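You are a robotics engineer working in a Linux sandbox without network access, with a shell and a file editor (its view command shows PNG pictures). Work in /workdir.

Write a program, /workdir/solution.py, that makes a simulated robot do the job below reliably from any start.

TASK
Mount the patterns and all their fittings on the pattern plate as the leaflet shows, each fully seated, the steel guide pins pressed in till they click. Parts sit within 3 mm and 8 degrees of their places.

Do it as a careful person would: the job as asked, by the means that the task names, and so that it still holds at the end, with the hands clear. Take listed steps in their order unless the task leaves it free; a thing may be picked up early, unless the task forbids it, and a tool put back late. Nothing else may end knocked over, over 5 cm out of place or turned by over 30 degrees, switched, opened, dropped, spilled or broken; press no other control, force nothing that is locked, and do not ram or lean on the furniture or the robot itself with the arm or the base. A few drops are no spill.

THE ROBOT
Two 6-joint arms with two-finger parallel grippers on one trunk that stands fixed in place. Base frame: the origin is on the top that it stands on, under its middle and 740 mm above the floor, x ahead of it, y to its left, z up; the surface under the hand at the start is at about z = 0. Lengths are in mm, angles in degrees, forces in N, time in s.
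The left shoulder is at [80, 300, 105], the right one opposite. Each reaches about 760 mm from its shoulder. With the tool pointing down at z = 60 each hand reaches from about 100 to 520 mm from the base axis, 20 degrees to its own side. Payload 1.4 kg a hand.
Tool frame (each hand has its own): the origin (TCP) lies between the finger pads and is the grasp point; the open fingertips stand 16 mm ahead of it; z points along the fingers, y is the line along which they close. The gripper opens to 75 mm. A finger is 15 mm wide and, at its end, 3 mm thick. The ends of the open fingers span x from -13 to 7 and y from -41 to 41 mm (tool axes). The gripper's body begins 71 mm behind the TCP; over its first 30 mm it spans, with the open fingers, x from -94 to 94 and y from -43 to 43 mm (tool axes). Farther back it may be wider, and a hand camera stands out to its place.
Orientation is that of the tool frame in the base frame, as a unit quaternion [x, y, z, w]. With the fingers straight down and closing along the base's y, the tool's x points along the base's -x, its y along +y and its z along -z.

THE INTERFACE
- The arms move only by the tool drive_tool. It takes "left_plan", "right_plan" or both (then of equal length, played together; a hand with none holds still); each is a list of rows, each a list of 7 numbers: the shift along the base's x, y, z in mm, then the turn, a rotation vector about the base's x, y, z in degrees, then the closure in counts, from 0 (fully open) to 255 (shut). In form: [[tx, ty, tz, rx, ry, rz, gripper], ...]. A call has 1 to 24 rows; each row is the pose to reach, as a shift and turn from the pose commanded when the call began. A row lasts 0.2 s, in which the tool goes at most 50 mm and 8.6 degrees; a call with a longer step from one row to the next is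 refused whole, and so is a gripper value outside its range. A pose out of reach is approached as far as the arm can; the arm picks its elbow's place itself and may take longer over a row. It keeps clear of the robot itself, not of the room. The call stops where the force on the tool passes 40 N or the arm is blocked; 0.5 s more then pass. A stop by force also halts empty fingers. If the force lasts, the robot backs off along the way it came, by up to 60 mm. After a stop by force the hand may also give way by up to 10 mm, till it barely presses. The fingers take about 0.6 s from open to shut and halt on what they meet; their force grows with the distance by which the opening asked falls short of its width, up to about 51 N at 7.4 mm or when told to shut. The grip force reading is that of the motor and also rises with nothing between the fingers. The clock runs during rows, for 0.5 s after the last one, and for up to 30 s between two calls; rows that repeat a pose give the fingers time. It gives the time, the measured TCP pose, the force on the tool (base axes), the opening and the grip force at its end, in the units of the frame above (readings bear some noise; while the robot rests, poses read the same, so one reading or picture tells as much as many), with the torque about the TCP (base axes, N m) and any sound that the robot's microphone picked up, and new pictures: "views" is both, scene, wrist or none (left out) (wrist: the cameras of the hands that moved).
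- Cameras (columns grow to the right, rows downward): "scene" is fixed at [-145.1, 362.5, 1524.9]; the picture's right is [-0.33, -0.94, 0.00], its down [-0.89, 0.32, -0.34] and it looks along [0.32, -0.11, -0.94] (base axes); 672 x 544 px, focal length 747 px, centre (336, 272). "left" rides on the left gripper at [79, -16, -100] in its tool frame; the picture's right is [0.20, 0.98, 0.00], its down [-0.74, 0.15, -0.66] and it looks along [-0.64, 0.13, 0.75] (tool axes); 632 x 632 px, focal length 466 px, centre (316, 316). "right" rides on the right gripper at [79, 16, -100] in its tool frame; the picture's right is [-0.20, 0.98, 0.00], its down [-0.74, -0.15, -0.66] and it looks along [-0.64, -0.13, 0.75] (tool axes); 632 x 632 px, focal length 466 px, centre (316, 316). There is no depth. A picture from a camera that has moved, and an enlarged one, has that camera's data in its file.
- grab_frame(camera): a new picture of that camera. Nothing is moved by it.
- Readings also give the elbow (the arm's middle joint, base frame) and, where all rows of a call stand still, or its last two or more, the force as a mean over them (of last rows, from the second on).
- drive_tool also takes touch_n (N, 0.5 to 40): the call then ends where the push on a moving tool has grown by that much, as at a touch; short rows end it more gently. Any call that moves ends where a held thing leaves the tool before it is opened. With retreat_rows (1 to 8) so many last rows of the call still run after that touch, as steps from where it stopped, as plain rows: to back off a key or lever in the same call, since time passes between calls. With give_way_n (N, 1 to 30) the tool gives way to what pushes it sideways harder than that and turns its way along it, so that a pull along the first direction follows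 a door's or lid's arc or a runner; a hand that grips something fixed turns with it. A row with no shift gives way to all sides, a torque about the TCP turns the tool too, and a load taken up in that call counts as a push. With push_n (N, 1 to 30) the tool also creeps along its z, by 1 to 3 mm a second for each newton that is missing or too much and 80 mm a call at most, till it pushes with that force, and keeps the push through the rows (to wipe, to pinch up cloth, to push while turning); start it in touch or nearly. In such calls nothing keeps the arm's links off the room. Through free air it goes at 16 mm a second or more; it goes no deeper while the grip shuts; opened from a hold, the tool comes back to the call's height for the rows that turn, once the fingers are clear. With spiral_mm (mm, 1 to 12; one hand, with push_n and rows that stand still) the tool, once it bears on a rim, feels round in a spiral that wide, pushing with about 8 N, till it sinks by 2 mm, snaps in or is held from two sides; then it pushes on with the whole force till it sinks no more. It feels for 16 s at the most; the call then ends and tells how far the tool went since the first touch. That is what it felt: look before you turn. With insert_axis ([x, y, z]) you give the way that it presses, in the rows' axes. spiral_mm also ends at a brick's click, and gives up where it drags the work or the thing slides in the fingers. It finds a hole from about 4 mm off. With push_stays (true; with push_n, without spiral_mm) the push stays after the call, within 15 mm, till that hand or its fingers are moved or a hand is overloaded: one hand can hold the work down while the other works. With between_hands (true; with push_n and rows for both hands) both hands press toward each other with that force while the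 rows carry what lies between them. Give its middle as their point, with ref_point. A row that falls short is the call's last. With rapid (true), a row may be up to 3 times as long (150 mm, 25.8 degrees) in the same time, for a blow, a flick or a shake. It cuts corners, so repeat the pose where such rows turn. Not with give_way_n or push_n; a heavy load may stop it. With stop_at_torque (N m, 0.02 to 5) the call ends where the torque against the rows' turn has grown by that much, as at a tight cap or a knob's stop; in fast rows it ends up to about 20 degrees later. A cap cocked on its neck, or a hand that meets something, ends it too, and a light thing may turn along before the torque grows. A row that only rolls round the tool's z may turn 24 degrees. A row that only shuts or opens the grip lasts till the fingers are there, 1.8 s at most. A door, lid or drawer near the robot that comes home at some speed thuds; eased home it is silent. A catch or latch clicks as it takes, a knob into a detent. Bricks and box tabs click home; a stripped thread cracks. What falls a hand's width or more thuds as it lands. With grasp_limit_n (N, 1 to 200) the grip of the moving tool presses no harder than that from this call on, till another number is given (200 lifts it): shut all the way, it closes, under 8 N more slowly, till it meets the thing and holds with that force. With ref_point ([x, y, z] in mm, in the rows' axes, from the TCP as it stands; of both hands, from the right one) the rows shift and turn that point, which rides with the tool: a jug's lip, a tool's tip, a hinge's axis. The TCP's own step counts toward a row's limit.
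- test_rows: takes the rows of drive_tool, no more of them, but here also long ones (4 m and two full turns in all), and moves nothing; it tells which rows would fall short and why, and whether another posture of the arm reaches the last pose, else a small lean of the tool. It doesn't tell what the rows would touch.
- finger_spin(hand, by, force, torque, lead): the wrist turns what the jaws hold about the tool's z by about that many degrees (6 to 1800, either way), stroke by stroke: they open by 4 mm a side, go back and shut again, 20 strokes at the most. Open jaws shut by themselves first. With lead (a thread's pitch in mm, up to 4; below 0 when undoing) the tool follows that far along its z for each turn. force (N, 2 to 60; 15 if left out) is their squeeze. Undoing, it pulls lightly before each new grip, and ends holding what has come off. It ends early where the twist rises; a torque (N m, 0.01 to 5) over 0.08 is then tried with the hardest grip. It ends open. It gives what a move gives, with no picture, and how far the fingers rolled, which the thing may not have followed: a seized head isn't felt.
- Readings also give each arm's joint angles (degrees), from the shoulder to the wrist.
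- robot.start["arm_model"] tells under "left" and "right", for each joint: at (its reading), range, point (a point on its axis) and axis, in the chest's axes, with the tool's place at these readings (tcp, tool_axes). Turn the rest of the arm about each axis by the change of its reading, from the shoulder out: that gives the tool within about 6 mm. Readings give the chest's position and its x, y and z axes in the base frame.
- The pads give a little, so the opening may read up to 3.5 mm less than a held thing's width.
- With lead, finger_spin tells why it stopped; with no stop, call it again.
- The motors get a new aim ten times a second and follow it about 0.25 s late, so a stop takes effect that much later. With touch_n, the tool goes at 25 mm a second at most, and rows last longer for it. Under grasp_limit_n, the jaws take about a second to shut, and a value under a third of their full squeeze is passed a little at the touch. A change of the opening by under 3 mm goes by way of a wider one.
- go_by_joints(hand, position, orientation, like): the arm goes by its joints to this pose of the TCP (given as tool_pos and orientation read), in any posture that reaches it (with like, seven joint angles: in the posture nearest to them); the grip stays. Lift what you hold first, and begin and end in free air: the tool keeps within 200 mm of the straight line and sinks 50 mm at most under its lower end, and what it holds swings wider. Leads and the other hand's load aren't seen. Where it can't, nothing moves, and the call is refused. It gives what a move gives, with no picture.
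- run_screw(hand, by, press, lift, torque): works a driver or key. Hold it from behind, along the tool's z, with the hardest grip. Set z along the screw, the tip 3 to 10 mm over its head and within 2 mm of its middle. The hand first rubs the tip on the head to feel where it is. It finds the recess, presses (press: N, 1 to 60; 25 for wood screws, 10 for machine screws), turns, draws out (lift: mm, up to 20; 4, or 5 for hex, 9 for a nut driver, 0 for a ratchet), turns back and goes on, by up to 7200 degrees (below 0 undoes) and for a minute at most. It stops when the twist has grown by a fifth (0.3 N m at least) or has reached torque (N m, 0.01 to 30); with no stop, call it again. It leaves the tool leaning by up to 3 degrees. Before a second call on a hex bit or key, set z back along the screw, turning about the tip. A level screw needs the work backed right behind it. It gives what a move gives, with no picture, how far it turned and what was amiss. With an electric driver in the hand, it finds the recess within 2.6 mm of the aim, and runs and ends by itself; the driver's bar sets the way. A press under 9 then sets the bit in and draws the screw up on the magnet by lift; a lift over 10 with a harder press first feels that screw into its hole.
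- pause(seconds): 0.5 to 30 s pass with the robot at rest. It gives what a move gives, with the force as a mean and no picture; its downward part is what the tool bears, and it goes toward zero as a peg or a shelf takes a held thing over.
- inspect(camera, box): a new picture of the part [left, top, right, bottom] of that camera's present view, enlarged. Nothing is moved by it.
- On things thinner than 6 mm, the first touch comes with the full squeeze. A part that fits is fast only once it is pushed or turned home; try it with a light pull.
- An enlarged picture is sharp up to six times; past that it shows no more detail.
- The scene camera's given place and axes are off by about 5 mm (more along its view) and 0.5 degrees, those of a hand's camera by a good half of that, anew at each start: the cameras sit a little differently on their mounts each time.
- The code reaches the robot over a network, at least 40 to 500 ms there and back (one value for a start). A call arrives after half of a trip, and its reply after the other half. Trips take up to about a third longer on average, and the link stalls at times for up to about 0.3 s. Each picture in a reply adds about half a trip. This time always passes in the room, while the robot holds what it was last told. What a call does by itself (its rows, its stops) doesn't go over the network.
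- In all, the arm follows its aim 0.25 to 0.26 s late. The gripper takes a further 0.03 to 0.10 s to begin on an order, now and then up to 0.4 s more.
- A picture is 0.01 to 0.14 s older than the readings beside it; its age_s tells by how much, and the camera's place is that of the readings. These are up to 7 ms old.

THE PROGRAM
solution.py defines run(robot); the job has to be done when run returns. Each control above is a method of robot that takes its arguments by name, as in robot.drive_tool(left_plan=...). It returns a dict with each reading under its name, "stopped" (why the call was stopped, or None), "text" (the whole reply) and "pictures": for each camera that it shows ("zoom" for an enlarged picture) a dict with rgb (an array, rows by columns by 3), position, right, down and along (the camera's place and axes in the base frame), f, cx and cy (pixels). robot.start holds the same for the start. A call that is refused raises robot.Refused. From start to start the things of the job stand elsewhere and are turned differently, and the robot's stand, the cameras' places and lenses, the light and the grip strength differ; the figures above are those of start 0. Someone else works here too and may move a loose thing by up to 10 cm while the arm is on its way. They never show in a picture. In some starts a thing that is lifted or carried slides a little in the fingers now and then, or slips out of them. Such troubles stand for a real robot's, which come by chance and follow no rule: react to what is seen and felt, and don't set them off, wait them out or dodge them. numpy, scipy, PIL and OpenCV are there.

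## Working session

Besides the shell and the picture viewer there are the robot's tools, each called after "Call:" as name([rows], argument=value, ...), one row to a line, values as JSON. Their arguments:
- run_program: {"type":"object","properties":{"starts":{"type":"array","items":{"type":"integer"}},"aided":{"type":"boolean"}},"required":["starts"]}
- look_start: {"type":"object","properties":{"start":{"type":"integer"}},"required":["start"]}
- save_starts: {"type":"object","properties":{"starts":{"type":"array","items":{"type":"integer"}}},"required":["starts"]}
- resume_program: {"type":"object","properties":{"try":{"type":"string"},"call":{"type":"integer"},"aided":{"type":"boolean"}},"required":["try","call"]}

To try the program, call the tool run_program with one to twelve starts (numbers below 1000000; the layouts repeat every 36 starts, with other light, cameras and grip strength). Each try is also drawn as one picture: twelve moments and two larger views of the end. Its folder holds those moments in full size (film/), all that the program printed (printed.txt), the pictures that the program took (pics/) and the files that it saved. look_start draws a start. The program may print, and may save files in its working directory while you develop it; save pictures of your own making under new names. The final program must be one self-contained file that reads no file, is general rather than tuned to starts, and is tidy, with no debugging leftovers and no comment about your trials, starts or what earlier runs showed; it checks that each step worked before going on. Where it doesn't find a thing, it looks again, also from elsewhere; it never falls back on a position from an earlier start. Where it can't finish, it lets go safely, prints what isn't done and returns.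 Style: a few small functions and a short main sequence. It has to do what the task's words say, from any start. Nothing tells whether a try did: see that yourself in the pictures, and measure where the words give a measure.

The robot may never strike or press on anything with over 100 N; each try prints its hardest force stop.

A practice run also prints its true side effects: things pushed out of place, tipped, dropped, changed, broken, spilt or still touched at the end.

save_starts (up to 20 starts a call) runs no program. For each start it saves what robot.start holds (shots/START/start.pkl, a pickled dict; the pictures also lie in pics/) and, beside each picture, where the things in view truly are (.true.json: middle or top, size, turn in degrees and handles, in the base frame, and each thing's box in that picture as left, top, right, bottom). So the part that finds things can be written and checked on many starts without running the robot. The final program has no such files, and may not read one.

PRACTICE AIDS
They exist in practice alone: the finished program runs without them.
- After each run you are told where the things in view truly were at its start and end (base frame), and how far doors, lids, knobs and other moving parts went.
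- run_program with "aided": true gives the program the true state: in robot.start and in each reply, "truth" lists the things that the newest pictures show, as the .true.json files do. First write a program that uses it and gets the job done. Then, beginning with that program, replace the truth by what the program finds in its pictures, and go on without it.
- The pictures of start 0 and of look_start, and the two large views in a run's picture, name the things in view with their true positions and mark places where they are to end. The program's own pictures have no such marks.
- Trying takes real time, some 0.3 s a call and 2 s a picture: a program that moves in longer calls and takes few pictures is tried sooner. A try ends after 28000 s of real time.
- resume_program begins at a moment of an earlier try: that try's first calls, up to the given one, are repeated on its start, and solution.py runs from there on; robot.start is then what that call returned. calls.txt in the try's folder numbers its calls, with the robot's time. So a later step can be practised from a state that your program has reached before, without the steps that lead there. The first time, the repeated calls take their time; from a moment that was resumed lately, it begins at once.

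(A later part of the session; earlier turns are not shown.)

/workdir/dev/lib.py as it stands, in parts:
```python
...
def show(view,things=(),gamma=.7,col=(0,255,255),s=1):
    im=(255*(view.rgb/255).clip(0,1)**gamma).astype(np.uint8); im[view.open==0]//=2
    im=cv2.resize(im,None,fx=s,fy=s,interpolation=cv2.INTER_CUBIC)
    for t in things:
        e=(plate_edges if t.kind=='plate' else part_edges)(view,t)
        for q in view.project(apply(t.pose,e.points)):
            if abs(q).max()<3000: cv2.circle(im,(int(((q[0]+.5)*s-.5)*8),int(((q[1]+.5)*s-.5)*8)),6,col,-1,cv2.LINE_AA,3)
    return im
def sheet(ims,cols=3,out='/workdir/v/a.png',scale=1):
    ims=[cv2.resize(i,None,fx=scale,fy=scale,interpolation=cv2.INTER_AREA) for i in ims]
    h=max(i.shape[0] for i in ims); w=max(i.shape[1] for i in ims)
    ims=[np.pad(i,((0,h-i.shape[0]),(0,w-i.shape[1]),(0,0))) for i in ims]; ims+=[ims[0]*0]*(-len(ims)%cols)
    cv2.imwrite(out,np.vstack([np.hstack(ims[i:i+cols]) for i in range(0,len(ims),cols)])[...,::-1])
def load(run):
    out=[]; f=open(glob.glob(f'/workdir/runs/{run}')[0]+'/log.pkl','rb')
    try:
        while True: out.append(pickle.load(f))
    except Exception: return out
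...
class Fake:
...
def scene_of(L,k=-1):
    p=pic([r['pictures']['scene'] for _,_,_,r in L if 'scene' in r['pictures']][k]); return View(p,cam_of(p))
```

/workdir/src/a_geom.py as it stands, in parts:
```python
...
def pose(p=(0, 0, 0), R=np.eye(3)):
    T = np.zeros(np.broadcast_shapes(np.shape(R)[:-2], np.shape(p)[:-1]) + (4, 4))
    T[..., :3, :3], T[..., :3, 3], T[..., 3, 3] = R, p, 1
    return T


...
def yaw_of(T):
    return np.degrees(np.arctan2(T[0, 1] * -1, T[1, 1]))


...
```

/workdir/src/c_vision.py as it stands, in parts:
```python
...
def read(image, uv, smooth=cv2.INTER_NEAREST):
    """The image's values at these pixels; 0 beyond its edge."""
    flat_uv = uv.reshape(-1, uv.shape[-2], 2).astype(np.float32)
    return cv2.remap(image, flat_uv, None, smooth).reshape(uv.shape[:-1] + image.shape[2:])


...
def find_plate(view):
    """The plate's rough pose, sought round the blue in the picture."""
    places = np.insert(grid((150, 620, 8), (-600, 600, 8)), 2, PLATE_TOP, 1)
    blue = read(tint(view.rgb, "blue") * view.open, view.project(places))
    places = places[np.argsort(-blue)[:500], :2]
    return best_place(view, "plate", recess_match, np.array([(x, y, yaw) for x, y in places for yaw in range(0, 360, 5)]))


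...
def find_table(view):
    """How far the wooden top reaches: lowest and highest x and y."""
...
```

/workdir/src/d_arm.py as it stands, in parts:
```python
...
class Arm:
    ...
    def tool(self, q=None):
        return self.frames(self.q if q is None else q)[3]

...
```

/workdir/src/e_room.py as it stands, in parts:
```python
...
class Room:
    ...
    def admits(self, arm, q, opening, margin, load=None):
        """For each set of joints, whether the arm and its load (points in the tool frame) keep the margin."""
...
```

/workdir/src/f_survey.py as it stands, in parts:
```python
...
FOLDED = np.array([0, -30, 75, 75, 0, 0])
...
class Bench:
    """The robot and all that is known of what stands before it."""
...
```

```bash
cd /workdir && cat src/c_vision.py src/d_arm.py
```

```text
# ------------------------------------------------------------------ vision


def tint(rgb, colour):
    """How strongly pixels show a colour: about 0 for the table, 1 or more for a part."""
    r, g, b = np.moveaxis(np.log(rgb + 8), -1, 0)
    if colour == "red":
        return (r - g - 0.3) / 0.6
    if colour == "yellow":
        return (g - b - 0.3) / 0.7
    if colour == "blue":
        return (b - r + 0.1) / 0.5
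    if colour == "green":
        return (g - r + 0.1) / 0.7
    if colour == "black":
        return -r
    if colour == "wood":
        return 2 * r - b
    return g + (b - r)


def hull(uv):
    return cv2.convexHull(uv.astype(np.float32), returnPoints=False)[:, 0]


class View:
    """A picture with the true pose of its camera."""

    def __init__(self, picture, camera):
        self.rgb = cv2.GaussianBlur(picture["rgb"].astype(np.float32), (0, 0), 0.7)
        self.focal, self.centre = picture["f"], np.array([picture["cx"], picture["cy"]]) - 0.5
        self.camera = camera
        self.open = np.ones(self.rgb.shape[:2], np.uint8)

    def local(self, points):
        return (points - self.camera[:3, 3]) @ self.camera[:3, :3]

    def pixels(self, local):
        return self.centre + self.focal * local[..., :2] / np.maximum(local[..., 2:], 5)

    def project(self, points):
        return self.pixels(self.local(points))

    def ground(self, uv, z):
        """Where the rays of these pixels meet the level z."""
        rays = np.insert((np.asarray(uv) - self.centre) / self.focal, 2, 1, -1) @ self.camera[:3, :3].T
        return self.camera[:3, 3] + rays * (z - self.camera[Z, 3]) / np.minimum(rays[..., 2:], -1e-3)

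    def paint(self, image, solids, value, margin=0):
        for solid in solids:
            local = self.local(solid.reshape(-1, 3))
            if local[:, Z].max() > 5:
                uv = self.pixels(local).clip(-4000, 4000)
                corners = np.round(uv[hull(uv)] * 4).astype(np.int32)
                cv2.fillConvexPoly(image, corners, value, shift=2)
                if margin:
                    cv2.polylines(image, [corners], True, value, 2 * margin, shift=2)
        return image


def read(image, uv, smooth=cv2.INTER_NEAREST):
    """The image's values at these pixels; 0 beyond its edge."""
    flat_uv = uv.reshape(-1, uv.shape[-2], 2).astype(np.float32)
    return cv2.remap(image, flat_uv, None, smooth).reshape(uv.shape[:-1] + image.shape[2:])


@dataclass
class Edges:
    points: np.ndarray  # in the thing's own frame
    outward: np.ndarray  # in the picture
    coloured: np.ndarray  # whether the thing's colour ends there


def part_edges(view, thing):
    """A thing's silhouette, and the mouth of its hole."""
    shape = thing.shape
    curves = shape.solids + ([circle(shape.hole[0], 0, 7, shape.hole[1])] if shape.hole else [])
    pixels = [view.project(apply(thing.pose, curve)) for curve in curves]
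    orders = [hull(uv) for uv in pixels]
    polygons = [uv[order] for uv, order in zip(pixels, orders)]
    rows = []
    for k, polygon in enumerate(polygons):
        side, share = along(polygon, np.clip(np.ptp(polygon, axis=0).max() / 30, 1.5, 4))
        solid = k < len(shape.solids)
        free = np.ones(len(side), bool)
        for j in range(len(shape.solids) * solid):
            free &= (j == k) | (outside(polygons[j], between(polygon, side, share)) > 1)
        coloured = solid and shape.colour != "steel" and (k == 0 or shape.hole is not None or shape.symmetry > 0)
        points = between(curves[k][orders[k]], side, share)
        rows.append(np.c_[points, normals(polygon)[side], np.full(len(side), coloured)][free])
    rows = np.vstack(rows)
    rows = rows[apply(thing.pose, rows[:, :3])[:, Z] > thing.floor]
    return Edges(rows[:, :3], rows[:, 3:5], rows[:, 5] > 0)


def plate_edges(view, plate):
    """The recess and the rim of the plate's top."""
    rim = border(box(0, 0, 380, 220))
    side, share = along(rim, 6)
    points = np.vstack([RECESS_EDGE, between(rim, side, share) + (0, 0, PLATE_TOP)])
    outward = np.vstack([RECESS_OUTWARD, np.pad(normals(rim)[side], ((0, 0), (0, 1)))])
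    tangent = view.project(apply(plate.pose, points + outward @ rot(Z, 90))) - view.project(apply(plate.pose, points))
    tangent /= norm(tangent, axis=1, keepdims=True) + 1e-9
    return Edges(points, np.c_[tangent[:, Y], -tangent[:, X]], np.arange(len(points)) < len(RECESS_EDGE))


def edge_offsets(view, uv, edges, colour, reach):
    """How far outward the picture's edge lies from each pixel, and whether there is one."""
    steps = np.arange(-reach - 3, reach + 3.1, 0.5)
    profile = read(view.rgb, uv[:, None] + edges.outward[:, None] * steps[:, None], cv2.INTER_LINEAR)
    slope = 100 * norm(np.gradient(profile, axis=1), axis=2) / (profile.mean(2) + 30)
    shade = tint(profile, colour)
    ends = np.clip((np.roll(shade, 5, 1) - np.roll(shade, -5, 1)) / 0.4, 0, 1)
    peak = (slope >= np.roll(slope, 1, 1)) & (slope >= np.roll(slope, -1, 1)) & (abs(steps) <= reach)
    worth = peak * np.minimum(slope, 4) * np.where(edges.coloured[:, None], ends, 1)
    best = (worth * np.exp(-(steps / reach) ** 2)).argmax(1).clip(1, len(steps) - 2)
    before, at, after = (slope[np.arange(len(uv)), best + k] for k in (-1, 0, 1))
    offset = steps[best] + 0.5 * np.clip((before - after) / (2 * (before - 2 * at + after) - 1e-6), -1, 1)
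    return offset, worth[np.arange(len(uv)), best] > 1


@dataclass
class Fit:
    pose: np.ndarray
    share: float  # of the visible outline that lies on an edge in the picture
    count: int
    spread: np.ndarray  # covariance of shift and turn


def fit(view, thing, sigma, reach, axes=None, visible=None):
    """Move a thing's outline onto the edges in the picture.

    sigma tells how far it may be off, as shift and turn in the frame `axes`.
    """
    is_plate = thing.kind == "plate"
    axes = pose(thing.middle) if axes is None else axes
    visible = cv2.erode(view.open if visible is None else visible, np.ones((5, 5)), borderValue=0)
    prior, moved, trial = np.diag(1 / np.square(sigma, dtype=float)), np.zeros(6), Thing(thing.kind, thing.pose, thing.floor)
    for reach in [*np.geomspace(reach, 2, 2 + int(np.log2(reach))), 2]:
        edges = (plate_edges if is_plate else part_edges)(view, trial)
        points = apply(trial.pose, edges.points)
        uv, local = view.project(points), view.local(points)
        seen = (read(visible, uv) > 0) & (local[:, Z] > 30) if len(uv) else np.zeros(0, bool)
        if seen.sum() < 8:
            return Fit(thing.pose, 0, 0, inv(prior))
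        offset, found = edge_offsets(view, uv, edges, "blue" if is_plate else thing.shape.colour, reach)
        found &= seen & (edges.coloured | (reach < 6) | (thing.shape.colour == "steel"))
        pull = np.c_[edges.outward, -(edges.outward * local[:, :2]).sum(1) / local[:, Z]] * view.focal / local[:, 2:]
        pull = pull @ view.camera[:3, :3].T @ axes[:3, :3]
        J = np.c_[pull, np.radians(np.cross(apply(inv(axes), points), pull))]
        step = np.zeros(6)
        for scale in np.maximum(reach / np.array([1, 2, 3, 4, 4]), 0.6):
            weight = found / (1 + ((offset - J @ step) / scale) ** 2) ** 2 / (2 * scale) ** 2
            information = J.T @ (J * weight[:, None]) + prior
            step = np.linalg.solve(information, J.T @ (weight * offset) - prior @ moved)
        moved += step
        trial.pose = axes @ twist(moved) @ inv(axes) @ thing.pose
    on_edge = found & (abs(offset - J @ step) < np.maximum(1, 0.5 * view.focal / local[:, Z]))
    counted = seen & (edges.coloured | (not edges.coloured.any()))
    return Fit(trial.pose, on_edge[counted].sum() / max(counted.sum(), 1), int(on_edge.sum()), inv(information))


def contrast(view, image, poses, inner, outer):
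    """For each pose, by how much the image is higher at the inner points than at the outer ones."""
    scores = []
    for chunk in np.array_split(poses, 1 + len(poses) // 2000):
        within, beyond = (view.project(apply(chunk, points)) for points in (inner, outer))
        steps = (read(image, within) - read(image, beyond)).clip(-0.6, 0.6)
        scores.append((steps * read(view.open, within) * read(view.open, beyond)).mean(1))
    return np.concatenate(scores)


def recess_match(view, poses):
    blue = cv2.GaussianBlur(tint(view.rgb, "blue").clip(0, 1), (0, 0), 2)
    return contrast(view, blue, poses, *((RECESS_EDGE + RECESS_OUTWARD * d)[::4] for d in (-5, 6)))


def leaflet_match(view, poses):
    slope = pose(R=rot(Y, -60.8))
    sheet = border(box(150, 0, 300, 420))
    side, share = along(sheet, 30)
    edge, outward = between(sheet, side, share), np.pad(normals(sheet)[side], ((0, 0), (0, 1)))
    return contrast(view, tint(view.rgb, "white"), poses, *(apply(slope, edge + outward * d) for d in (-9, 9)))


def grid(*ranges):
    """All combinations of values from the ranges, each given as first, last and step."""
    return np.stack(np.meshgrid(*[np.arange(a, b + step / 2, step) for a, b, step in ranges]), -1).reshape(-1, len(ranges))


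def best_place(view, kind, match, guesses):
    """The thing at the best of some guesses (x, y, turn), refined."""
    for finer in (np.zeros((1, 3)), grid((-14, 14, 2), (-14, 14, 2), (-4, 4, 1))):
        guesses = guesses + finer
        poses = pose(np.insert(guesses[:, :2], 2, 0, 1), rot(Z, guesses[:, 2]))
        scores = match(view, poses)
        guesses = guesses[[scores.argmax()]]
    return Thing(kind, poses[scores.argmax()], score=scores.max())


def find_plate(view):
    """The plate's rough pose, sought round the blue in the picture."""
    places = np.insert(grid((150, 620, 8), (-600, 600, 8)), 2, PLATE_TOP, 1)
    blue = read(tint(view.rgb, "blue") * view.open, view.project(places))
    places = places[np.argsort(-blue)[:500], :2]
    return best_place(view, "plate", recess_match, np.array([(x, y, yaw) for x, y in places for yaw in range(0, 360, 5)]))


def find_leaflet(view):
    return best_place(view, "leaflet", leaflet_match, grid((450, 750, 12), (-600, 600, 12), (-24, 24, 4)))


def find_table(view):
    """How far the wooden top reaches: lowest and highest x and y."""
    xs, ys = np.arange(-400, 1300, 10), np.arange(-1400, 1400, 10)
    uv = view.project(np.stack(np.broadcast_arrays(xs[:, None], ys, 0), -1))
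    chroma = np.diff(np.log(read(view.rgb, uv) + 8), axis=2)
    near = chroma[(xs > 0) & (xs < 500)][:, abs(ys) < 400].reshape(-1, 2)
    wood = norm(chroma - np.median(near[near.sum(1) < -0.25], 0), axis=2) < 0.11
    wood = cv2.morphologyEx(wood.astype(np.uint8), cv2.MORPH_OPEN, np.ones((3, 3)))
    spans = [values[wood.sum(axis) > 18] for values, axis in ((xs, 1), (ys, 0))]
    return np.array([max(np.split(span, 1 + np.flatnonzero(np.diff(span) > 250)), key=len)[[0, -1]] for span in spans]).T


# -------------------------------------------------------------------- arms

SLACK = np.array([0.2, 0.45, 0.6, 0.4, 0.3, 0.3])  # how far friction leaves each joint behind
TUCKED = np.array([0, -20, 85, 70, 0, 0])
WIDE_OPEN = 75
RANDOM = np.random.default_rng(0)


def camera_pose(picture):
    axes = np.array([picture["right"], picture["down"], picture["along"]]).T
    return pose(picture["position"], Rotation.from_matrix(axes).as_matrix())


def column(x, y, radius, bottom, top):
    return lathe((radius, bottom), (radius, top))[::3] + (x, y, 0)


class Arm:
    """One arm, with the errors of its foot, its joints and its camera mount as far as they are known."""

    def __init__(self, robot, name):
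        self.robot, self.name = robot, name
        self.side = 1 if name == "left" else -1
        self.foot = pose((60, 300 * self.side, 0))
        self.low = np.array([-158 - 12 * self.side, -85, 5, -84, -85, -115])
        self.high = np.array([158 - 12 * self.side, 114, 171, 83.5, 85, 115])
        model = robot.start["arm_model"][name]
        tool = pose(np.add(model["tcp"], robot.start["chest position"]), np.transpose(model["tool_axes"]))
        self.lens = robot.start["pictures"][name]
        self.mount = twist(untwist(inv(tool) @ camera_pose(self.lens)))
        self.errors = np.zeros(18)
        self.note(robot.start)
        self.aim, self.opening = self.q, WIDE_OPEN

    def note(self, reply):
        a, s = reply[self.name + "_joint angles"], self.side
        rough = links([-s * a[0], a[1], a[3], a[4], s * (90 - a[5]), -s * a[6]])[3]
        self.q = joints_for(pose(reply[self.name + "_tool_pos"] - self.foot[:3, 3], rough[:3, :3]))
        self.width = reply[self.name + "_grip_width"]
        self.reply = reply

    def frames(self, q, errors=None):
        errors = self.errors if errors is None else errors
        return [self.foot @ twist(errors[:6]) @ T for T in links(q + errors[6:12])]

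    def tool(self, q=None):
        return self.frames(self.q if q is None else q)[3]

    def camera(self, q, errors=None):
        errors = self.errors if errors is None else errors
        return self.frames(q, errors)[3] @ self.mount @ twist(errors[12:])

    def joints(self, T):
        """Joint readings at which the tool is truly at T; NaN where it can't be."""
        q = joints_for(inv(self.foot @ twist(self.errors[:6])) @ T) - self.errors[6:12]
        return np.where(((q > self.low) & (q < self.high)).all(-1, keepdims=True), q, np.nan)

    def solids(self, q):
        """Rough solids round the arm, for what it hides and what it may bump."""
        upper, fore, wrist, tool = self.frames(q)
        return [apply(upper, column(0, 0, 55, -45, 300)), apply(fore, column(-35, 0, 62, -35, 270)),
                apply(wrist, column(0, 0, 50, -30, 95)), apply(tool, column(-44, 0, 36, -200, -95)),
                apply(tool, column(88, -18 * self.side, 20, -132, -96))]

    def drive(self, path, **options):
        """Send the joints through the path, a row for each entry. Tells whether it ran to its end."""
        for first in range(0, len(path), 24):
            rows = path[first:first + 24]
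            closure = np.clip(3.4 * (WIDE_OPEN - self.opening), 0, 255)
            plan = np.c_[gap(links(self.aim)[3], links(rows)[3]), np.full(len(rows), closure)]
            self.note(self.robot.drive_tool(**{self.name + "_plan": plan.tolist()}, **options))
            self.aim = self.q if self.reply["stopped"] else rows[-1]
            if self.reply["stopped"]:
                return False
        return True

    def follow(self, *legs, speed=40, **options):
        """Run along joint paths one after the other, easing in and out of each."""
        rows, start = [], self.aim
        for leg in legs:
            leg = np.vstack([start, leg])
            dense = blend(leg, np.linspace(0, len(leg) - 1, 200))
            T = links(dense)[3]
            steps = gap(T[:-1], T[1:])
            effort = np.cumsum(np.r_[0, np.max([norm(steps[:, :3], axis=1) / speed, norm(steps[:, 3:], axis=1) / 7], 0) + 1e-6])
            ramp = np.arange(int(effort[-1] + 1.2) + (2 if effort[-1] > 1 else 0))
            pace = np.minimum(np.minimum(ramp, ramp[::-1]) + 1, 3)
            rows.append(blend(dense, np.interp(np.cumsum(pace) / pace.sum() * effort[-1], effort, np.arange(200))))
            start = leg[-1]
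        return self.drive(np.vstack(rows), **options)

    def look(self, others=()):
        """A picture of the hand's camera, in which the robot itself is masked."""
        picture = self.robot.grab_frame(camera=self.name)["pictures"][self.name]
        self.q = joints_for(inv(self.foot) @ camera_pose(picture) @ inv(self.mount))
        view = View(picture, self.camera(self.q))
        view.arm, view.q = self, self.q
        view.paint(view.open, apply(self.tool(), gripper_solids(self.width).reshape(-1, 8, 3)), 0, 5)
        view.paint(view.open, self.solids(self.q)[:1] + list(others), 0)
        return view


def blend(path, at):
    """Points of a path at fractional indices."""
    return np.stack([np.interp(at, np.arange(len(path)), values) for values in np.transpose(path)], -1)
```

```bash
cd /workdir && cat src/e_room.py src/f_survey.py && cat dev/lib.py dev/ed.py dev/tap.py dev/exp2.py
```

```text
# --------------------------------------------------------------- obstacles

MAP_CORNER, MAP_SIZE = np.array([-400, -1000]), (2000, 1400)
MAST = [column(0, 0, 55, 0, 50), column(0, 0, 42, 50, 130)] + [column(-20 * k, 0, 32, 100 + 54 * k, 170 + 60 * k) for k in range(11)]
FEET = [column(60, y, 48, 0, 150) for y in (300, -300)]


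def surface(solid, step):
    """Points on the sides of a solid that is given as two rectangles."""
    rings = []
    for share in np.linspace(0, 1, 2 + int(norm(solid[0] - solid[1], axis=1).min() / step)):
        ring = (solid[0] + share * (solid[1] - solid[0]))[[0, 1, 3, 2]]
        rings += [ring, between(ring, *along(ring, step))]
    return np.vstack(rings)


def gripper_probes(opening):
    """Points on the fingertips, and on the rest of the gripper."""
    solids = gripper_solids(opening)
    underside = np.insert(grid((-90, 0, 15), (-40, 40, 16)), 2, -59, 1)
    return np.vstack([surface(s, 5) for s in solids[[0, 2]]]), np.vstack([surface(s, 14) for s in solids[[1, 3, 4]]] + [underside])


class Room:
    """The heights of all that stands on the table."""

    def __init__(self, solids):
        self.solids, self.maps = sorted(solids, key=lambda s: s[:, Z].max()), {}

    def heights(self, margin):
        if margin not in self.maps:
            self.maps[margin] = heights = np.full(MAP_SIZE, min(margin, 8), np.int16)
            for solid in self.solids:
                corners = np.round((solid[hull(solid[:, :2]), :2] - MAP_CORNER) * 4).astype(np.int32)
                top = int(np.ceil(solid[:, Z].max() + margin))
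                cv2.fillConvexPoly(heights, corners, top, shift=2)
                cv2.polylines(heights, [corners], True, top, int(2 * margin), shift=2)
        return self.maps[margin]

    def clear(self, points, margin):
        """Whether all points of each set keep the margin."""
        cells = (np.nan_to_num(points[..., :2]) - MAP_CORNER + 0.5).astype(int).clip(0, (MAP_SIZE[1] - 1, MAP_SIZE[0] - 1))
        return (points[..., Z] >= self.heights(margin)[cells[..., Y], cells[..., X]]).all(-1)

    def admits(self, arm, q, opening, margin, load=None):
        """For each set of joints, whether the arm and its load (points in the tool frame) keep the margin."""
        good = ~np.isnan(q).any(-1)
        tips, rest = gripper_probes(opening)
        for points, extra in ((tips, 0), (load, 0), (rest, 2)):
            if points is not None and good.any():
                good[good] = self.clear(apply(arm.tool(q[good]), points), margin + extra)
        if good.any():
            good[good] = self.clear(np.concatenate(arm.solids(q[good])[1:], -2), margin + 2)
        return good


def routes(start, goal):
    """Joint paths from start to goal, the direct ones first and then ever higher and wider ones."""
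    def raised(q, share):
        return q + share * (TUCKED - q) * (0, 1, 1, 1, 0.5, 0)

    yield [goal]
    for share in (0.1, 0.2, 0.35, 0.6, 1):
        yield [raised((start + goal) / 2, share), goal]
        yield [raised(start, share), raised(goal, share), goal]
    for _ in range(60):
        yield [raised(q, RANDOM.uniform(0.1, 1)) + RANDOM.normal(0, (8, 8, 8, 8, 20, 20)) for q in (start, goal)] + [goal]


def find_route(arm, room, start, goal, load=None):
    """Legs of a path that keeps well clear of everything once it has left its ends."""
    for margin in (16, 8, 3):
        for route in routes(start, goal):
            corners = np.vstack([start, route])
            lengths = np.r_[0, np.cumsum(abs(np.diff(corners, axis=0)) @ (9, 8, 6, 4, 3, 1.5) + 1)]
            path = blend(corners, np.interp(np.arange(0, lengths[-1], 18), lengths, np.arange(len(corners))))
            place = arm.tool(path)[:, :3, 3]
            away = np.minimum(norm(place - place[0], axis=1), norm(place - place[-1], axis=1))
            if ((corners[1:-1] > arm.low) & (corners[1:-1] < arm.high)).all() \
                    and room.admits(arm, path[away > 30], arm.opening, margin, load).all() \
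                    and room.admits(arm, path[(away > 5) & (away <= 30)], arm.opening, 2, load).all():
                return [np.array(route)]
    return None


# ---------------------------------------------------- calibration and survey

ARM_DOUBT = np.array([8, 8, 4, 1, 1, 2, 0.01, 3, 3, 3, 3, 3, 2.5, 2.5, 4, 0.4, 0.4, 0.4])
UNSEEN = [slab(box(290, 0, 900, 1900), 100)]
FOLDED = np.array([0, -30, 75, 75, 0, 0])


class Failure(Exception):
    """A step did not work; it may be tried again."""


@dataclass
class Sighting:
    arm: Arm
    q: np.ndarray
    thing: Thing
    local: np.ndarray  # the thing's pose in the camera's frame
    weight: np.ndarray


def sighting(view, thing, found):
    """What a fit in the thing's own axes tells, allowing for the arm's unsteadiness."""
    lever = untwist(inv(found.pose) @ view.camera @ twist(np.diag([0.25] * 3 + [0.05] * 3)) @ inv(view.camera) @ found.pose)
    weight = np.linalg.cholesky(inv(4 * found.spread + lever.T @ lever)).T
    return Sighting(view.arm, view.q, thing, inv(view.camera) @ found.pose, weight)


def adjust(arms, sightings):
    """Find the arms' errors and the places of the things that explain all sightings best."""
    things = list(dict.fromkeys(s.thing for s in sightings))
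    which = [things.index(s.thing) for s in sightings]
    poses, weights = np.array([t.pose for t in things]), np.array([s.weight for s in sightings])
    q, measured = np.array([s.q for s in sightings]), inv([s.local for s in sightings])
    doubt = np.r_[ARM_DOUBT, ARM_DOUBT, np.tile((30, 30, 10), len(things))]

    def placed(x):
        moves = x[36:].reshape(-1, 3)
        return pose(poses[:, :3, 3] + moves * (1, 1, 0), rot(Z, moves[:, 2]) @ poses[:, :3, :3])

    def misfit(x):
        cameras = np.zeros((len(q), 4, 4))
        for k, arm in enumerate(arms):
            own = [s.arm is arm for s in sightings]
            cameras[own] = arm.camera(q[own], x[18 * k:18 * k + 18])
        errors = untwist(measured @ inv(cameras) @ placed(x)[which])
        return np.r_[(weights @ errors[..., None]).ravel(), x / doubt]

    start = np.r_[arms[0].errors, arms[1].errors, np.zeros(3 * len(things))]
    solution = least_squares(misfit, start, x_scale=doubt, loss="soft_l1", f_scale=2.5, max_nfev=12)
    arms[0].errors, arms[1].errors = solution.x[:18], solution.x[18:36]
    for thing, T in zip(things, placed(solution.x)):
        thing.pose = T
    return solution


class Bench:
    """The robot and all that is known of what stands before it."""

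    def __init__(self, robot):
        self.robot = robot
        self.arms = [Arm(robot, "left"), Arm(robot, "right")]
        self.plate, self.things, self.sightings, self.unseen = None, [], [], UNSEEN
        first = self.overview(robot.start)
        self.table, self.leaflet = find_table(first), find_leaflet(first)

    def overview(self, reply=None):
        picture = (reply or self.robot.grab_frame(camera="scene"))["pictures"]["scene"]
        return View(picture, camera_pose(picture))

    def walls(self):
        """Walls and other furniture may begin a little beyond the table's far edge and ends."""
        (_, right), (back, left) = self.table
        return [slab(box(x, y, length, width), 2000) for x, y, length, width in
                ((back + 190, 0, 400, 3000), (300, max(left + 100, 430) + 500, 2000, 1000), (300, min(right - 100, -430) - 500, 2000, 1000))]

    def other(self, arm):
        return self.arms[arm is self.arms[0]]

    def room(self, arm, without=()):
        standing = [solid for thing in self.things if thing not in without for solid in thing.solids]
        idle = self.other(arm)
        return Room(MAST + FEET + self.walls() + self.leaflet.solids + self.unseen + standing + idle.solids(idle.q))

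    def travel(self, arm, goal, room=None):
        route = find_route(arm, room or self.room(arm), arm.q, goal)
        if route is None or not arm.follow(*route):
            raise Failure("no free way for the arm")

    def park(self, arm):
        room = self.room(arm)
        options = FOLDED + np.outer((70, 35, 0), (arm.side, 0, 0, 0, 0, 0))
        q = options[np.append(room.admits(arm, options[:-1], WIDE_OPEN, 25), True).argmax()]
        if abs(q - arm.q).max() > 3:
            self.travel(arm, q, room)

    def look(self, arm):
        idle = self.other(arm)
        return arm.look(MAST + FEET + idle.solids(idle.q))


def viewpoints(arm, room, targets, near, far, count=8000):
    """Joint settings in free air from which the hand's camera looks at one of the targets."""
    distance, heading, dip, roll, aside = RANDOM.uniform((near, 0, 35, 0, -12), (far, 360, 88, 360, 12), (count, 5)).T
    sight = pose(RANDOM.choice(targets, count), rot(Z, heading) @ rot(Y, 90 + dip) @ rot(Z, roll))
    cameras = sight @ pose(np.outer(distance, (0, 0, -1)), rot(Y, aside) @ rot(X, -16))
    q = arm.joints(cameras @ inv(arm.mount @ twist(arm.errors[12:])))
    q = q[(abs(q[:, 0]) < 120) & (q[:, 1] > -40) & (abs(q[:, 4]) < 70) & (q[:, 2] < 140) & (q[:, 3] > -20)]
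    return q[room.admits(arm, q, WIDE_OPEN, 25)]


def sees(arm, q, points, border_px=20):
    """For each joint setting and point, the distance at which the open hand's camera sees it; else infinity."""
    blank = View(arm.lens, arm.mount @ twist(arm.errors[12:]))
    mask = cv2.erode(blank.paint(blank.open, gripper_solids(WIDE_OPEN), 0), np.ones((2 * border_px, 2 * border_px)), borderValue=0)
    cameras = arm.camera(q)
    local = apply(inv(cameras), points)
    distance = norm(local, axis=-1)
    steep = cameras[:, None, Z, 3] - points[:, Z] > 0.42 * distance
    return np.where((read(mask, blank.pixels(local)) > 0) & (local[..., Z] > 60) & steep, distance, np.inf)


def tour(start, stops):
    """The stops in an order that keeps the moves short."""
    stops = list(stops)
    while stops:
        start = stops.pop(int(np.argmin([norm((stop - start) * (2, 1, 1, 1, 1, 1)) for stop in stops])))
        yield start


def sight_plate(view, plate, swing):
    """Fit the plate in a view whose camera may be turned by up to swing degrees from where it is thought."""
    turns = grid(*[(-swing, swing, swing / 8)] * 2, (-swing, swing, swing / 3))
    poses = view.camera @ twist(np.c_[0 * turns, turns]) @ inv(view.camera) @ plate.pose
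    rough = Thing("plate", poses[recess_match(view, poses).argmax()])
    found = fit(view, rough, (20, 20, 20, 4, 4, 4), 16, rough.pose)
    return sighting(view, plate, found) if found.share > 0.55 and found.count > 150 else None


def views_from(bench, arm, room, stops):
    """A view from each of the stops that the arm can get to."""
    for q in stops:
        route = find_route(arm, room, arm.q, q)
        if route and arm.follow(*route):
            yield bench.look(arm)


def calibrate(bench, arm, count=10):
    """Look at the plate from many postures, and learn from that where the arm truly is."""
    room, done = bench.room(arm), []
    edge = apply(bench.plate.pose, RECESS_EDGE[::10])
    stops = viewpoints(arm, room, edge, 200, 520, 24000)
    distance = sees(arm, stops, edge, 40)
    worth = (350 / np.maximum(distance, 350)).mean(1)
    stops = stops[np.argsort(-worth)[:len(stops) // 3]]
    chosen = [stops[0]]
    while len(chosen) < count:
        chosen.append(stops[norm((stops[:, None] - chosen) * (1.5, 1.5, 1, 1, 0.7, 0.5), axis=2).min(1).argmax()])
    for view in views_from(bench, arm, room, tour(chosen[0], chosen)):
        seen = sight_plate(view, bench.plate, 11 if len(done) < 4 else 5)
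        if seen:
            done.append(seen)
            adjust(bench.arms, bench.sightings + done)
    bench.sightings += done
    return len(done)


def sweep(bench, arm, places, times, limit=12):
    """Views that show each of the places several times, from different sides."""
    room = bench.room(arm)
    stops = viewpoints(arm, room, places, 260, 520, 12000)
    eyes = arm.camera(stops)[:, :3, 3]
    worth = np.clip((700 - sees(arm, stops, places, 12)) / 250, 0, 1)
    wanted, chosen = np.full(len(places), float(times)), []
    while len(chosen) < limit:
        gain = np.minimum(worth, wanted) @ wanted ** 2
        best = gain.argmax()
        if gain[best] < 0.015 * len(places):
            break
        chosen.append(stops[best])
        wanted = np.maximum(wanted - worth[best], 0)
        worth *= np.clip(norm(eyes - eyes[best], axis=1) / 120, 0, 1)[:, None] ** 0.3
    return views_from(bench, arm, room, tour(arm.q, chosen))


def territory(bench, arm):
    """Places on the table that this arm is to search."""
    low, high = bench.table
    places = np.insert(grid((low[X] + 20, high[X] - 60, 30), (low[Y] + 40, high[Y] - 40, 30)), 2, 20, 1)
    own, other = (norm(places[:, :2] - a.foot[:2, 3], axis=1) for a in (arm, bench.other(arm)))
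    on_plate = (abs(apply(inv(bench.plate.pose), places)[:, :2]) < (170, 90)).all(1)
    return places[(own > 70) & (own < 740) & (own < other + 60) & ~on_plate]
import glob,pickle,sys,time,os,json
for f in sorted(glob.glob('/workdir/src/*.py')): exec(compile(open(f).read(),f,'exec'))
np.set_printoptions(precision=2,suppress=True,linewidth=200)
def cam_of(p):
    U,_,V=np.linalg.svd(np.array([p['right'],p['down'],p['along']]).T); return pose(p['position'],U@V)
def show(view,things=(),gamma=.7,col=(0,255,255),s=1):
    im=(255*(view.rgb/255).clip(0,1)**gamma).astype(np.uint8); im[view.open==0]//=2
    im=cv2.resize(im,None,fx=s,fy=s,interpolation=cv2.INTER_CUBIC)
    for t in things:
        e=(plate_edges if t.kind=='plate' else part_edges)(view,t)
        for q in view.project(apply(t.pose,e.points)):
            if abs(q).max()<3000: cv2.circle(im,(int(((q[0]+.5)*s-.5)*8),int(((q[1]+.5)*s-.5)*8)),6,col,-1,cv2.LINE_AA,3)
    return im
def sheet(ims,cols=3,out='/workdir/v/a.png',scale=1):
    ims=[cv2.resize(i,None,fx=scale,fy=scale,interpolation=cv2.INTER_AREA) for i in ims]
    h=max(i.shape[0] for i in ims); w=max(i.shape[1] for i in ims)
    ims=[np.pad(i,((0,h-i.shape[0]),(0,w-i.shape[1]),(0,0))) for i in ims]; ims+=[ims[0]*0]*(-len(ims)%cols)
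    cv2.imwrite(out,np.vstack([np.hstack(ims[i:i+cols]) for i in range(0,len(ims),cols)])[...,::-1])
def load(run):
    out=[]; f=open(glob.glob(f'/workdir/runs/{run}')[0]+'/log.pkl','rb')
    try:
        while True: out.append(pickle.load(f))
    except Exception: return out
def pic(p): return {**p,'rgb':cv2.imdecode(p['rgb'],cv2.IMREAD_COLOR)} if p['rgb'].ndim<3 else p
class Fake:
    Refused=Exception
    def __init__(s,L): s.start=dict(L[0][3]); s.start['pictures']={k:pic(p) for k,p in s.start['pictures'].items()}
def views_of(L,b,errors=True):
    """yield (n, view) for hand pictures, replaying the readings"""
    for n,name,kw,rep in L[1:]:
        if 'left_tool_pos' in rep:
            for a in b.arms: a.note(rep)
        if name=='grab_frame' and kw['camera']!='scene':
            a=b.arms[kw['camera']=='right']; p=pic(rep['pictures'][kw['camera']])
            class R: grab_frame=staticmethod(lambda camera:{'pictures':{camera:p}})
            a.robot=R; v=b.look(a); v.n=n; yield v
def scene_of(L,k=-1):
    p=pic([r['pictures']['scene'] for _,_,_,r in L if 'scene' in r['pictures']][k]); return View(p,cam_of(p))
def sub(f,a,b):
    f='/workdir/src/'+f; s=open(f).read(); assert s.count(a)==1,(f,a,s.count(a)); open(f,'w').write(s.replace(a,b))
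def cut(f,a,b,new):
    f='/workdir/src/'+f; s=open(f).read(); i=s.index(a); j=s.index(b,i+1) if b else len(s); open(f,'w').write(s[:i]+new+s[j:])


class Tap:
    """dev only: logs calls and replies"""
    def __init__(s, robot):
        s.r = robot; s.start = robot.start; s.Refused = robot.Refused; s.n = 0; s.last = robot.start
        s.f = open('log.pkl', 'wb'); s.dump('start', {}, robot.start)
    def dump(s, name, kw, r):
        import pickle
        r = dict(r); r['pictures'] = {k: {**p, 'rgb': cv2.imencode('.png', p['rgb'])[1]} for k, p in (r.get('pictures') or {}).items()}
        pickle.dump((s.n, name, kw, r), s.f); s.f.flush()
    def __getattr__(s, name):
        def call(**kw):
            s.n += 1
            r = getattr(s.r, name)(**kw); s.dump(name, kw, r)
            if r.get('stopped'): print('   [stopped]', s.n, r['stopped'])
            return r
        return call

def run(robot):
    import time,pickle; np.set_printoptions(precision=2,suppress=True,linewidth=200)
    robot=Tap(robot); b=Bench(robot)
    for arm in b.arms:
        arm.follow(arm.q+(TUCKED-arm.q)*(0,.5,.5,.5,0,0)); b.park(arm)
    b.plate=find_plate(b.overview())
    for arm in b.arms:
        n=calibrate(b,arm); m=sum(1 for v in sweep(b,arm,territory(b,arm),2)); print(n,m,round(time.process_time()))
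        b.park(arm)
    s=adjust(b.arms,b.sightings); print(s.fun[:6*len(b.sightings)].reshape(-1,6).std(0))
    pickle.dump(([a.errors for a in b.arms],b.plate.pose),open('cal.pkl','wb'))
```

View /workdir/start0/pics/000_scene.png

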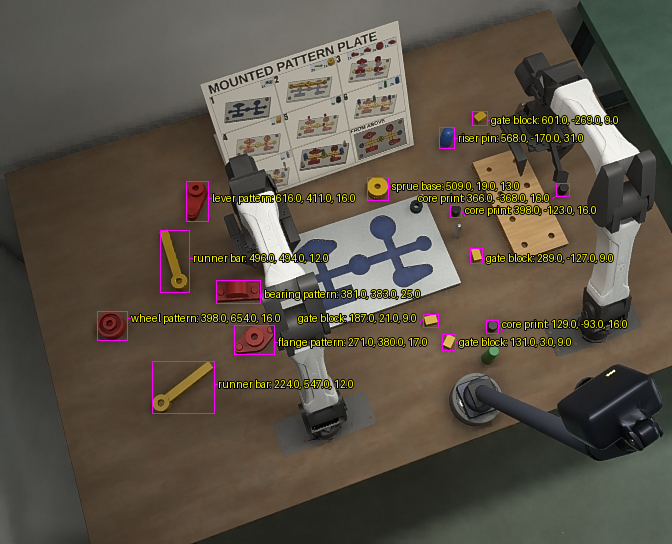

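```bash
cd /workdir && ls runs runs/013_start4 runs/013_start4/* | head -80; cat shots/0/pics/*scene*.true.json | head -c 3000; for s in 3 4 6 22; do echo == $s; cat runs/013_start$s/printed.txt | tail -20; done
```

```text
runs/013_start4/calls.txt
runs/013_start4/film.png
runs/013_start4/log.pkl
runs/013_start4/printed.txt
runs/013_start4/solution.py

runs:
002_start0
004_start0
005_start0
006_start0
007_start0
008_start7
009_start7
010_start0
011_start0
011_start3
011_start7
012_start0
012_start10
012_start21
012_start22
012_start3
012_start4
012_start6
012_start7
013_start0
013_start10
013_start21
013_start22
013_start3
013_start4
013_start6

runs/013_start4:
calls.txt
film
film.png
log.pkl
pics
printed.txt
solution.py

runs/013_start4/film:
00_0s.png
01_11s.png
02_22s.png
03_36s.png
04_54s.png
05_65s.png
06_84s.png
07_99s.png
08_122s.png
09_137s.png
10_162s.png
11_171s.png

runs/013_start4/pics:
000_left.json
000_left.png
000_right.json
000_right.png
000_scene.json
000_scene.png
007_scene.json
007_scene.png
010_left.json
010_left.png
012_left.json
012_left.png
015_left.json
015_left.png
017_left.json
017_left.png
020_left.json
020_left.png
022_left.json
022_left.png
025_left.json
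025_left.png
{"time_s": 0.0, "things": [{"name": "flange pattern", "centre": [271.0, 380.0, 17.0], "size": [96.0, 52.0, 34.0], "yaw": 100.0, "tilt": 0, "foot_top_z": [0.0, 34.0], "box": [234, 325, 274, 354]}, {"name": "wheel pattern", "centre": [398.0, 654.0, 16.0], "size": [56.0, 56.0, 31.0], "yaw": 43.0, "tilt": 0, "foot_top_z": [0.0, 31.0], "box": [97, 311, 127, 340]}, {"name": "bearing pattern", "centre": [381.0, 383.0, 25.0], "size": [92.0, 36.0, 50.0], "yaw": 74.0, "tilt": 0, "foot_top_z": [0.0, 50.0], "box": [216, 280, 260, 303]}, {"name": "lever pattern", "centre": [616.0, 411.0, 16.0], "size": [89.0, 44.0, 31.0], "yaw": 152.0, "tilt": 0, "foot_top_z": [0.0, 31.0], "box": [186, 181, 208, 221]}, {"name": "sprue base", "centre": [509.0, 19.0, 13.0], "size": [46.0, 46.0, 25.0], "yaw": 135.0, "tilt": 0, "foot_top_z": [0.0, 25.0], "box": [367, 177, 388, 200]}, {"name": "runner bar", "centre": [224.0, 547.0, 12.0], "size": [141.0, 34.0, 23.0], "yaw": 110.0, "tilt": 0, "foot_top_z": [0.0, 23.0], "box": [152, 361, 214, 413]}, {"name": "runner bar", "centre": [496.0, 494.0, 12.0], "size": [141.0, 34.0, 23.0], "yaw": -180.0, "tilt": 0, "foot_top_z": [0.0, 23.0], "box": [160, 230, 189, 292]}, {"name": "gate block", "centre": [289.0, -127.0, 9.0], "size": [18.0, 26.0, 18.0], "yaw": -97.0, "tilt": 0, "foot_top_z": [0.0, 18.0], "box": [470, 248, 482, 263]}, {"name": "gate block", "centre": [131.0, 3.0, 9.0], "size": [18.0, 26.0, 18.0], "yaw": -137.0, "tilt": 0, "foot_top_z": [0.0, 18.0], "box": [442, 334, 455, 350]}, {"name": "gate block", "centre": [601.0, -269.0, 9.0], "size": [18.0, 26.0, 18.0], "yaw": -162.0, "tilt": 0, "foot_top_z": [0.0, 18.0], "box": [472, 111, 487, 125]}, {"name": "gate block", "centre": [187.0, 21.0, 9.0], "size": [18.0, 26.0, 18.0], "yaw": 173.0, "tilt":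 0, "foot_top_z": [0.0, 18.0], "box": [423, 314, 438, 327]}, {"name": "core print", "centre": [366.0, -368.0, 16.0], "size": [23.0, 23.0, 31.0], "yaw": -62.0, "tilt": 0, "foot_top_z": [0.0, 31.0], "box": [556, 183, 569, 196]}, {"name": "core print", "centre": [129.0, -93.0, 16.0], "size": [23.0, 23.0, 31.0], "yaw": -13.0, "tilt": 0, "foot_top_z": [0.0, 31.0], "box": [486, 320, 498, 333]}, {"name": "core print", "centre": [398.0, -123.0, 16.0], "size": [23.0, 23.0, 31.0], "yaw": -45.0, "tilt": 0, "foot_top_z": [0.0, 31.0], "box": [450, 205, 461, 217]}, {"name": "riser pin", "centre": [568.0, -170.0, 31.0], "size": [30.0, 30.0, 62.0], "yaw": -110.0, "tilt": 0, "foot_top_z": [0.0, 62.0], "box": [439, 127, 454, 148]}, {"name": "riser pin", "centre": [543.0, -409.0, 31.0], "size": [30.0, 30.0, 62.0], "yaw": -20.0, "tilt": 0, "foot_top_z": [0.0, 62.0]}]}== 3
9 12 4
10 12 7
[3.23 3.11 5.04 1.22 1.64 1.44]
== 4

During handling of the above exception, another exception occurred:

Traceback (most recent call last):
  File "solution.py", line 897, in run
    s=adjust(b.arms,b.sightings); print(s.fun[:6*len(b.sightings)].reshape(-1,6).std(0))
  File "solution.py", line 710, in adjust
    q, measured = np.array([s.q for s in sightings]), inv([s.local for s in sightings])
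                                                      ~~~^^^^^^^^^^^^^^^^^^^^^^^^^^^^^^
numpy.linalg.LinAlgError: 1-dimensional array given. Array must be at least two-dimensional
== 6
10 5 11
Traceback (most recent call last):
  File "solution.py", line 896, in run
    b.park(arm)
    ~~~~~~^^^^^
  File "solution.py", line 771, in park
    self.travel(arm, q, room)
    ~~~~~~~~~~~^^^^^^^^^^^^^^
  File "solution.py", line 764, in travel
    raise Failure("no free way for the arm")
<run_path>.Failure: no free way for the arm
== 22
2 12 3
10 12 6
[1.02 1.77 2.19 4.45 1.57 2.13]
```

```bash
cd /workdir && cat > dev/t1.py <<'E'
exec(open('/workdir/dev/lib.py').read())
ims=[]
for s in (4,22,6,3):
    L=load(f'013_start{s}'); v=scene_of(L); p=find_plate(v); print(s,p.pose[:3,3],yaw_of(p.pose),p.score)
    ims.append(show(v,[p]))
sheet(ims,2)
E
python3 dev/t1.py
```

```text
4 [364. 362.   0.] 94.0 0.11304193
22 [ 348. -184.    0.] -90.00000000000001 0.40469998
6 [348. -92.   0.] -90.00000000000001 0.31162813
3 [292. 270.   0.] -90.00000000000001 0.35687947
```

View /workdir/v/a.png

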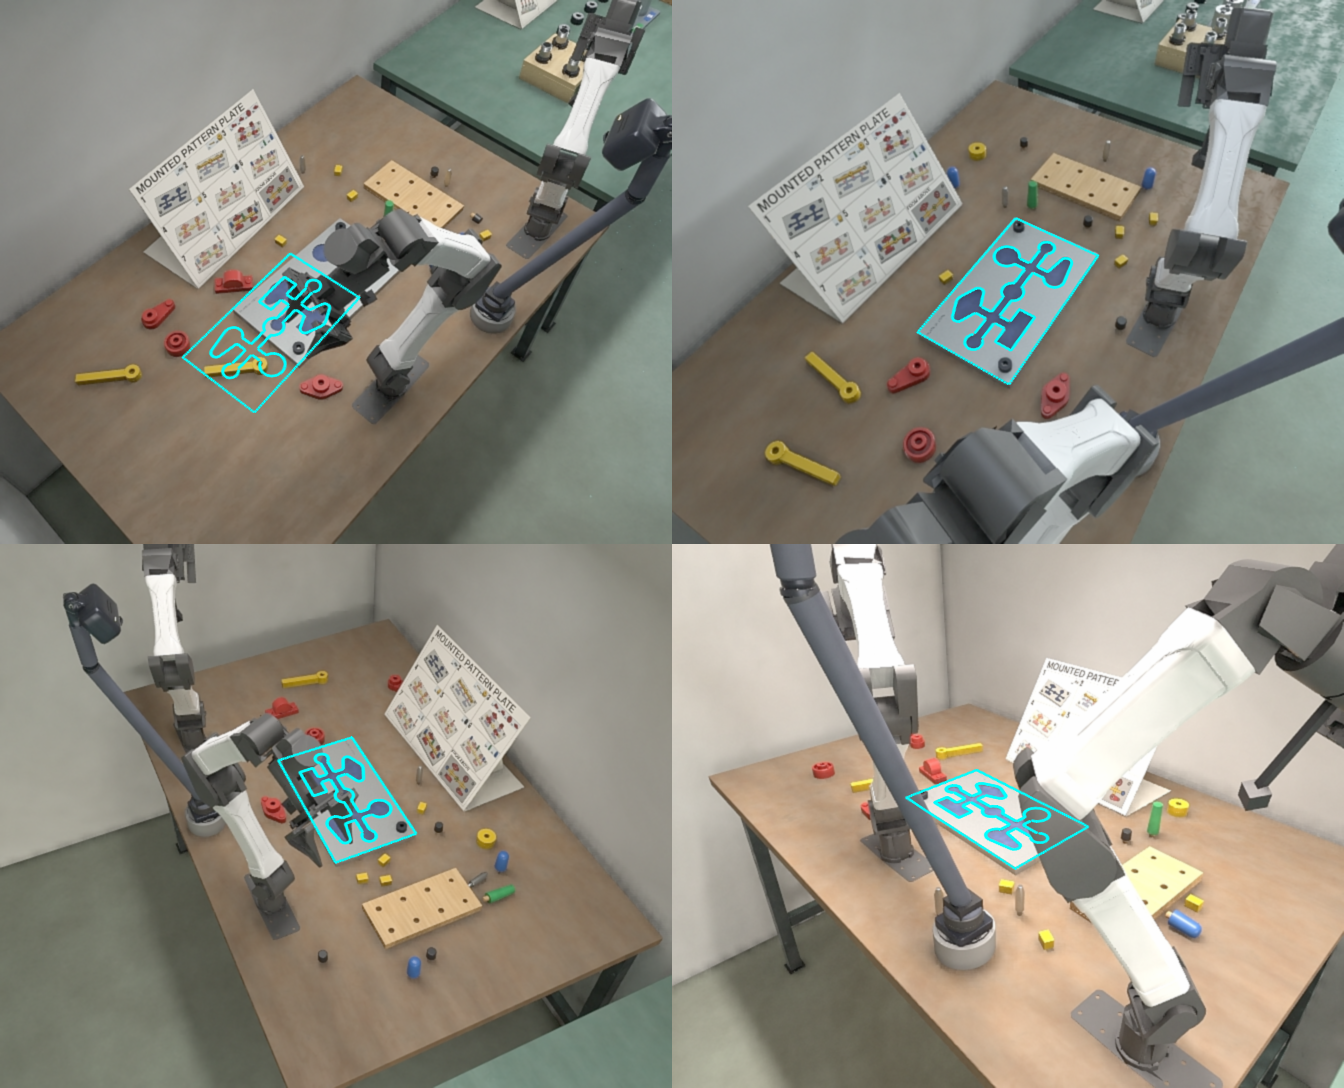

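```bash
cd /workdir && cat > dev/t1.py <<'E'
exec(open('/workdir/dev/lib.py').read())
for s in (4,22,6,3,0,10,21):
    L=load(f'013_start{s}'); b=Bench(Fake(L)); v=scene_of(L)
    print(s,b.table.tolist(),find_table(v).tolist(),b.leaflet.pose[:2,3],b.leaflet.score)
    for arm in b.arms:
        room=b.room(arm)
        options = FOLDED + np.outer((70, 35, 0), (arm.side, 0, 0, 0, 0, 0))
        print('  ',room.admits(arm,options,75,25), arm.tool(options)[:,:3,3].round().tolist())
E
python3 dev/t1.py; tail -8 runs/013_start6/calls.txt | cut -c1-200
```

```text
4 [[-70, -490], [840, 880]] [[-60, -490], [840, 880]] [614. 190.] 0.41735455
   [ True  True  True] [[130.0, 493.0, 391.0], [228.0, 418.0, 391.0], [265.0, 300.0, 391.0]]
   [ True  True  True] [[130.0, -493.0, 391.0], [228.0, -418.0, 391.0], [265.0, -300.0, 391.0]]
22 [[-70, -870], [830, 460]] [[-70, -870], [830, 460]] [ 610. -140.] 0.39028153
   [ True  True  True] [[130.0, 493.0, 391.0], [228.0, 418.0, 391.0], [265.0, 300.0, 391.0]]
   [ True  True  True] [[130.0, -493.0, 391.0], [228.0, -418.0, 391.0], [265.0, -300.0, 391.0]]
6 [[-70, -770], [820, 580]] [[-70, -770], [820, 580]] [602. -40.] 0.4231464
   [ True  True  True] [[130.0, 493.0, 391.0], [228.0, 418.0, 391.0], [265.0, 300.0, 391.0]]
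   [ True  True  True] [[130.0, -493.0, 391.0], [228.0, -418.0, 391.0], [265.0, -300.0, 391.0]]
3 [[-130, -410], [750, 940]] [[-130, -410], [760, 940]] [542. 276.] 0.3773431
   [ True  True  True] [[130.0, 493.0, 391.0], [228.0, 418.0, 391.0], [265.0, 300.0, 391.0]]
   [False  True  True] [[130.0, -493.0, 391.0], [228.0, -418.0, 391.0], [265.0, -300.0, 391.0]]
0 [[-60, -540], [830, 810]] [[-60, -550], [830, 810]] [592. 122.] 0.41901505
   [ True  True  True] [[130.0, 493.0, 391.0], [228.0, 418.0, 391.0], [265.0, 300.0, 391.0]]
   [ True  True  True] [[130.0, -493.0, 391.0], [228.0, -418.0, 391.0], [265.0, -300.0, 391.0]]
10 [[-70, -440], [840, 910]] [[-70, -450], [840, 910]] [568. 234.] 0.44359288
   [ True  True  True] [[130.0, 493.0, 391.0], [228.0, 418.0, 391.0], [265.0, 300.0, 391.0]]
   [False  True  True] [[130.0, -493.0, 391.0], [228.0, -418.0, 391.0], [265.0, -300.0, 391.0]]
21 [[-70, -760], [820, 600]] [[-70, -760], [820, 600]] [ 582. -138.] 0.30127797
   [ True  True  True] [[130.0, 493.0, 391.0], [228.0, 418.0, 391.0], [265.0, 300.0, 391.0]]
   [ True  True  True] [[130.0, -493.0, 391.0], [228.0, -418.0, 391.0], [265.0, -300.0, 391.0]]
30 66.9 s grab_frame
31 69.6 s drive_tool
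32 70.1 s grab_frame
33 72.9 s drive_tool
34 73.4 s grab_frame
35 75.8 s drive_tool
36 77.3 s drive_tool
37 77.8 s grab_frame
```

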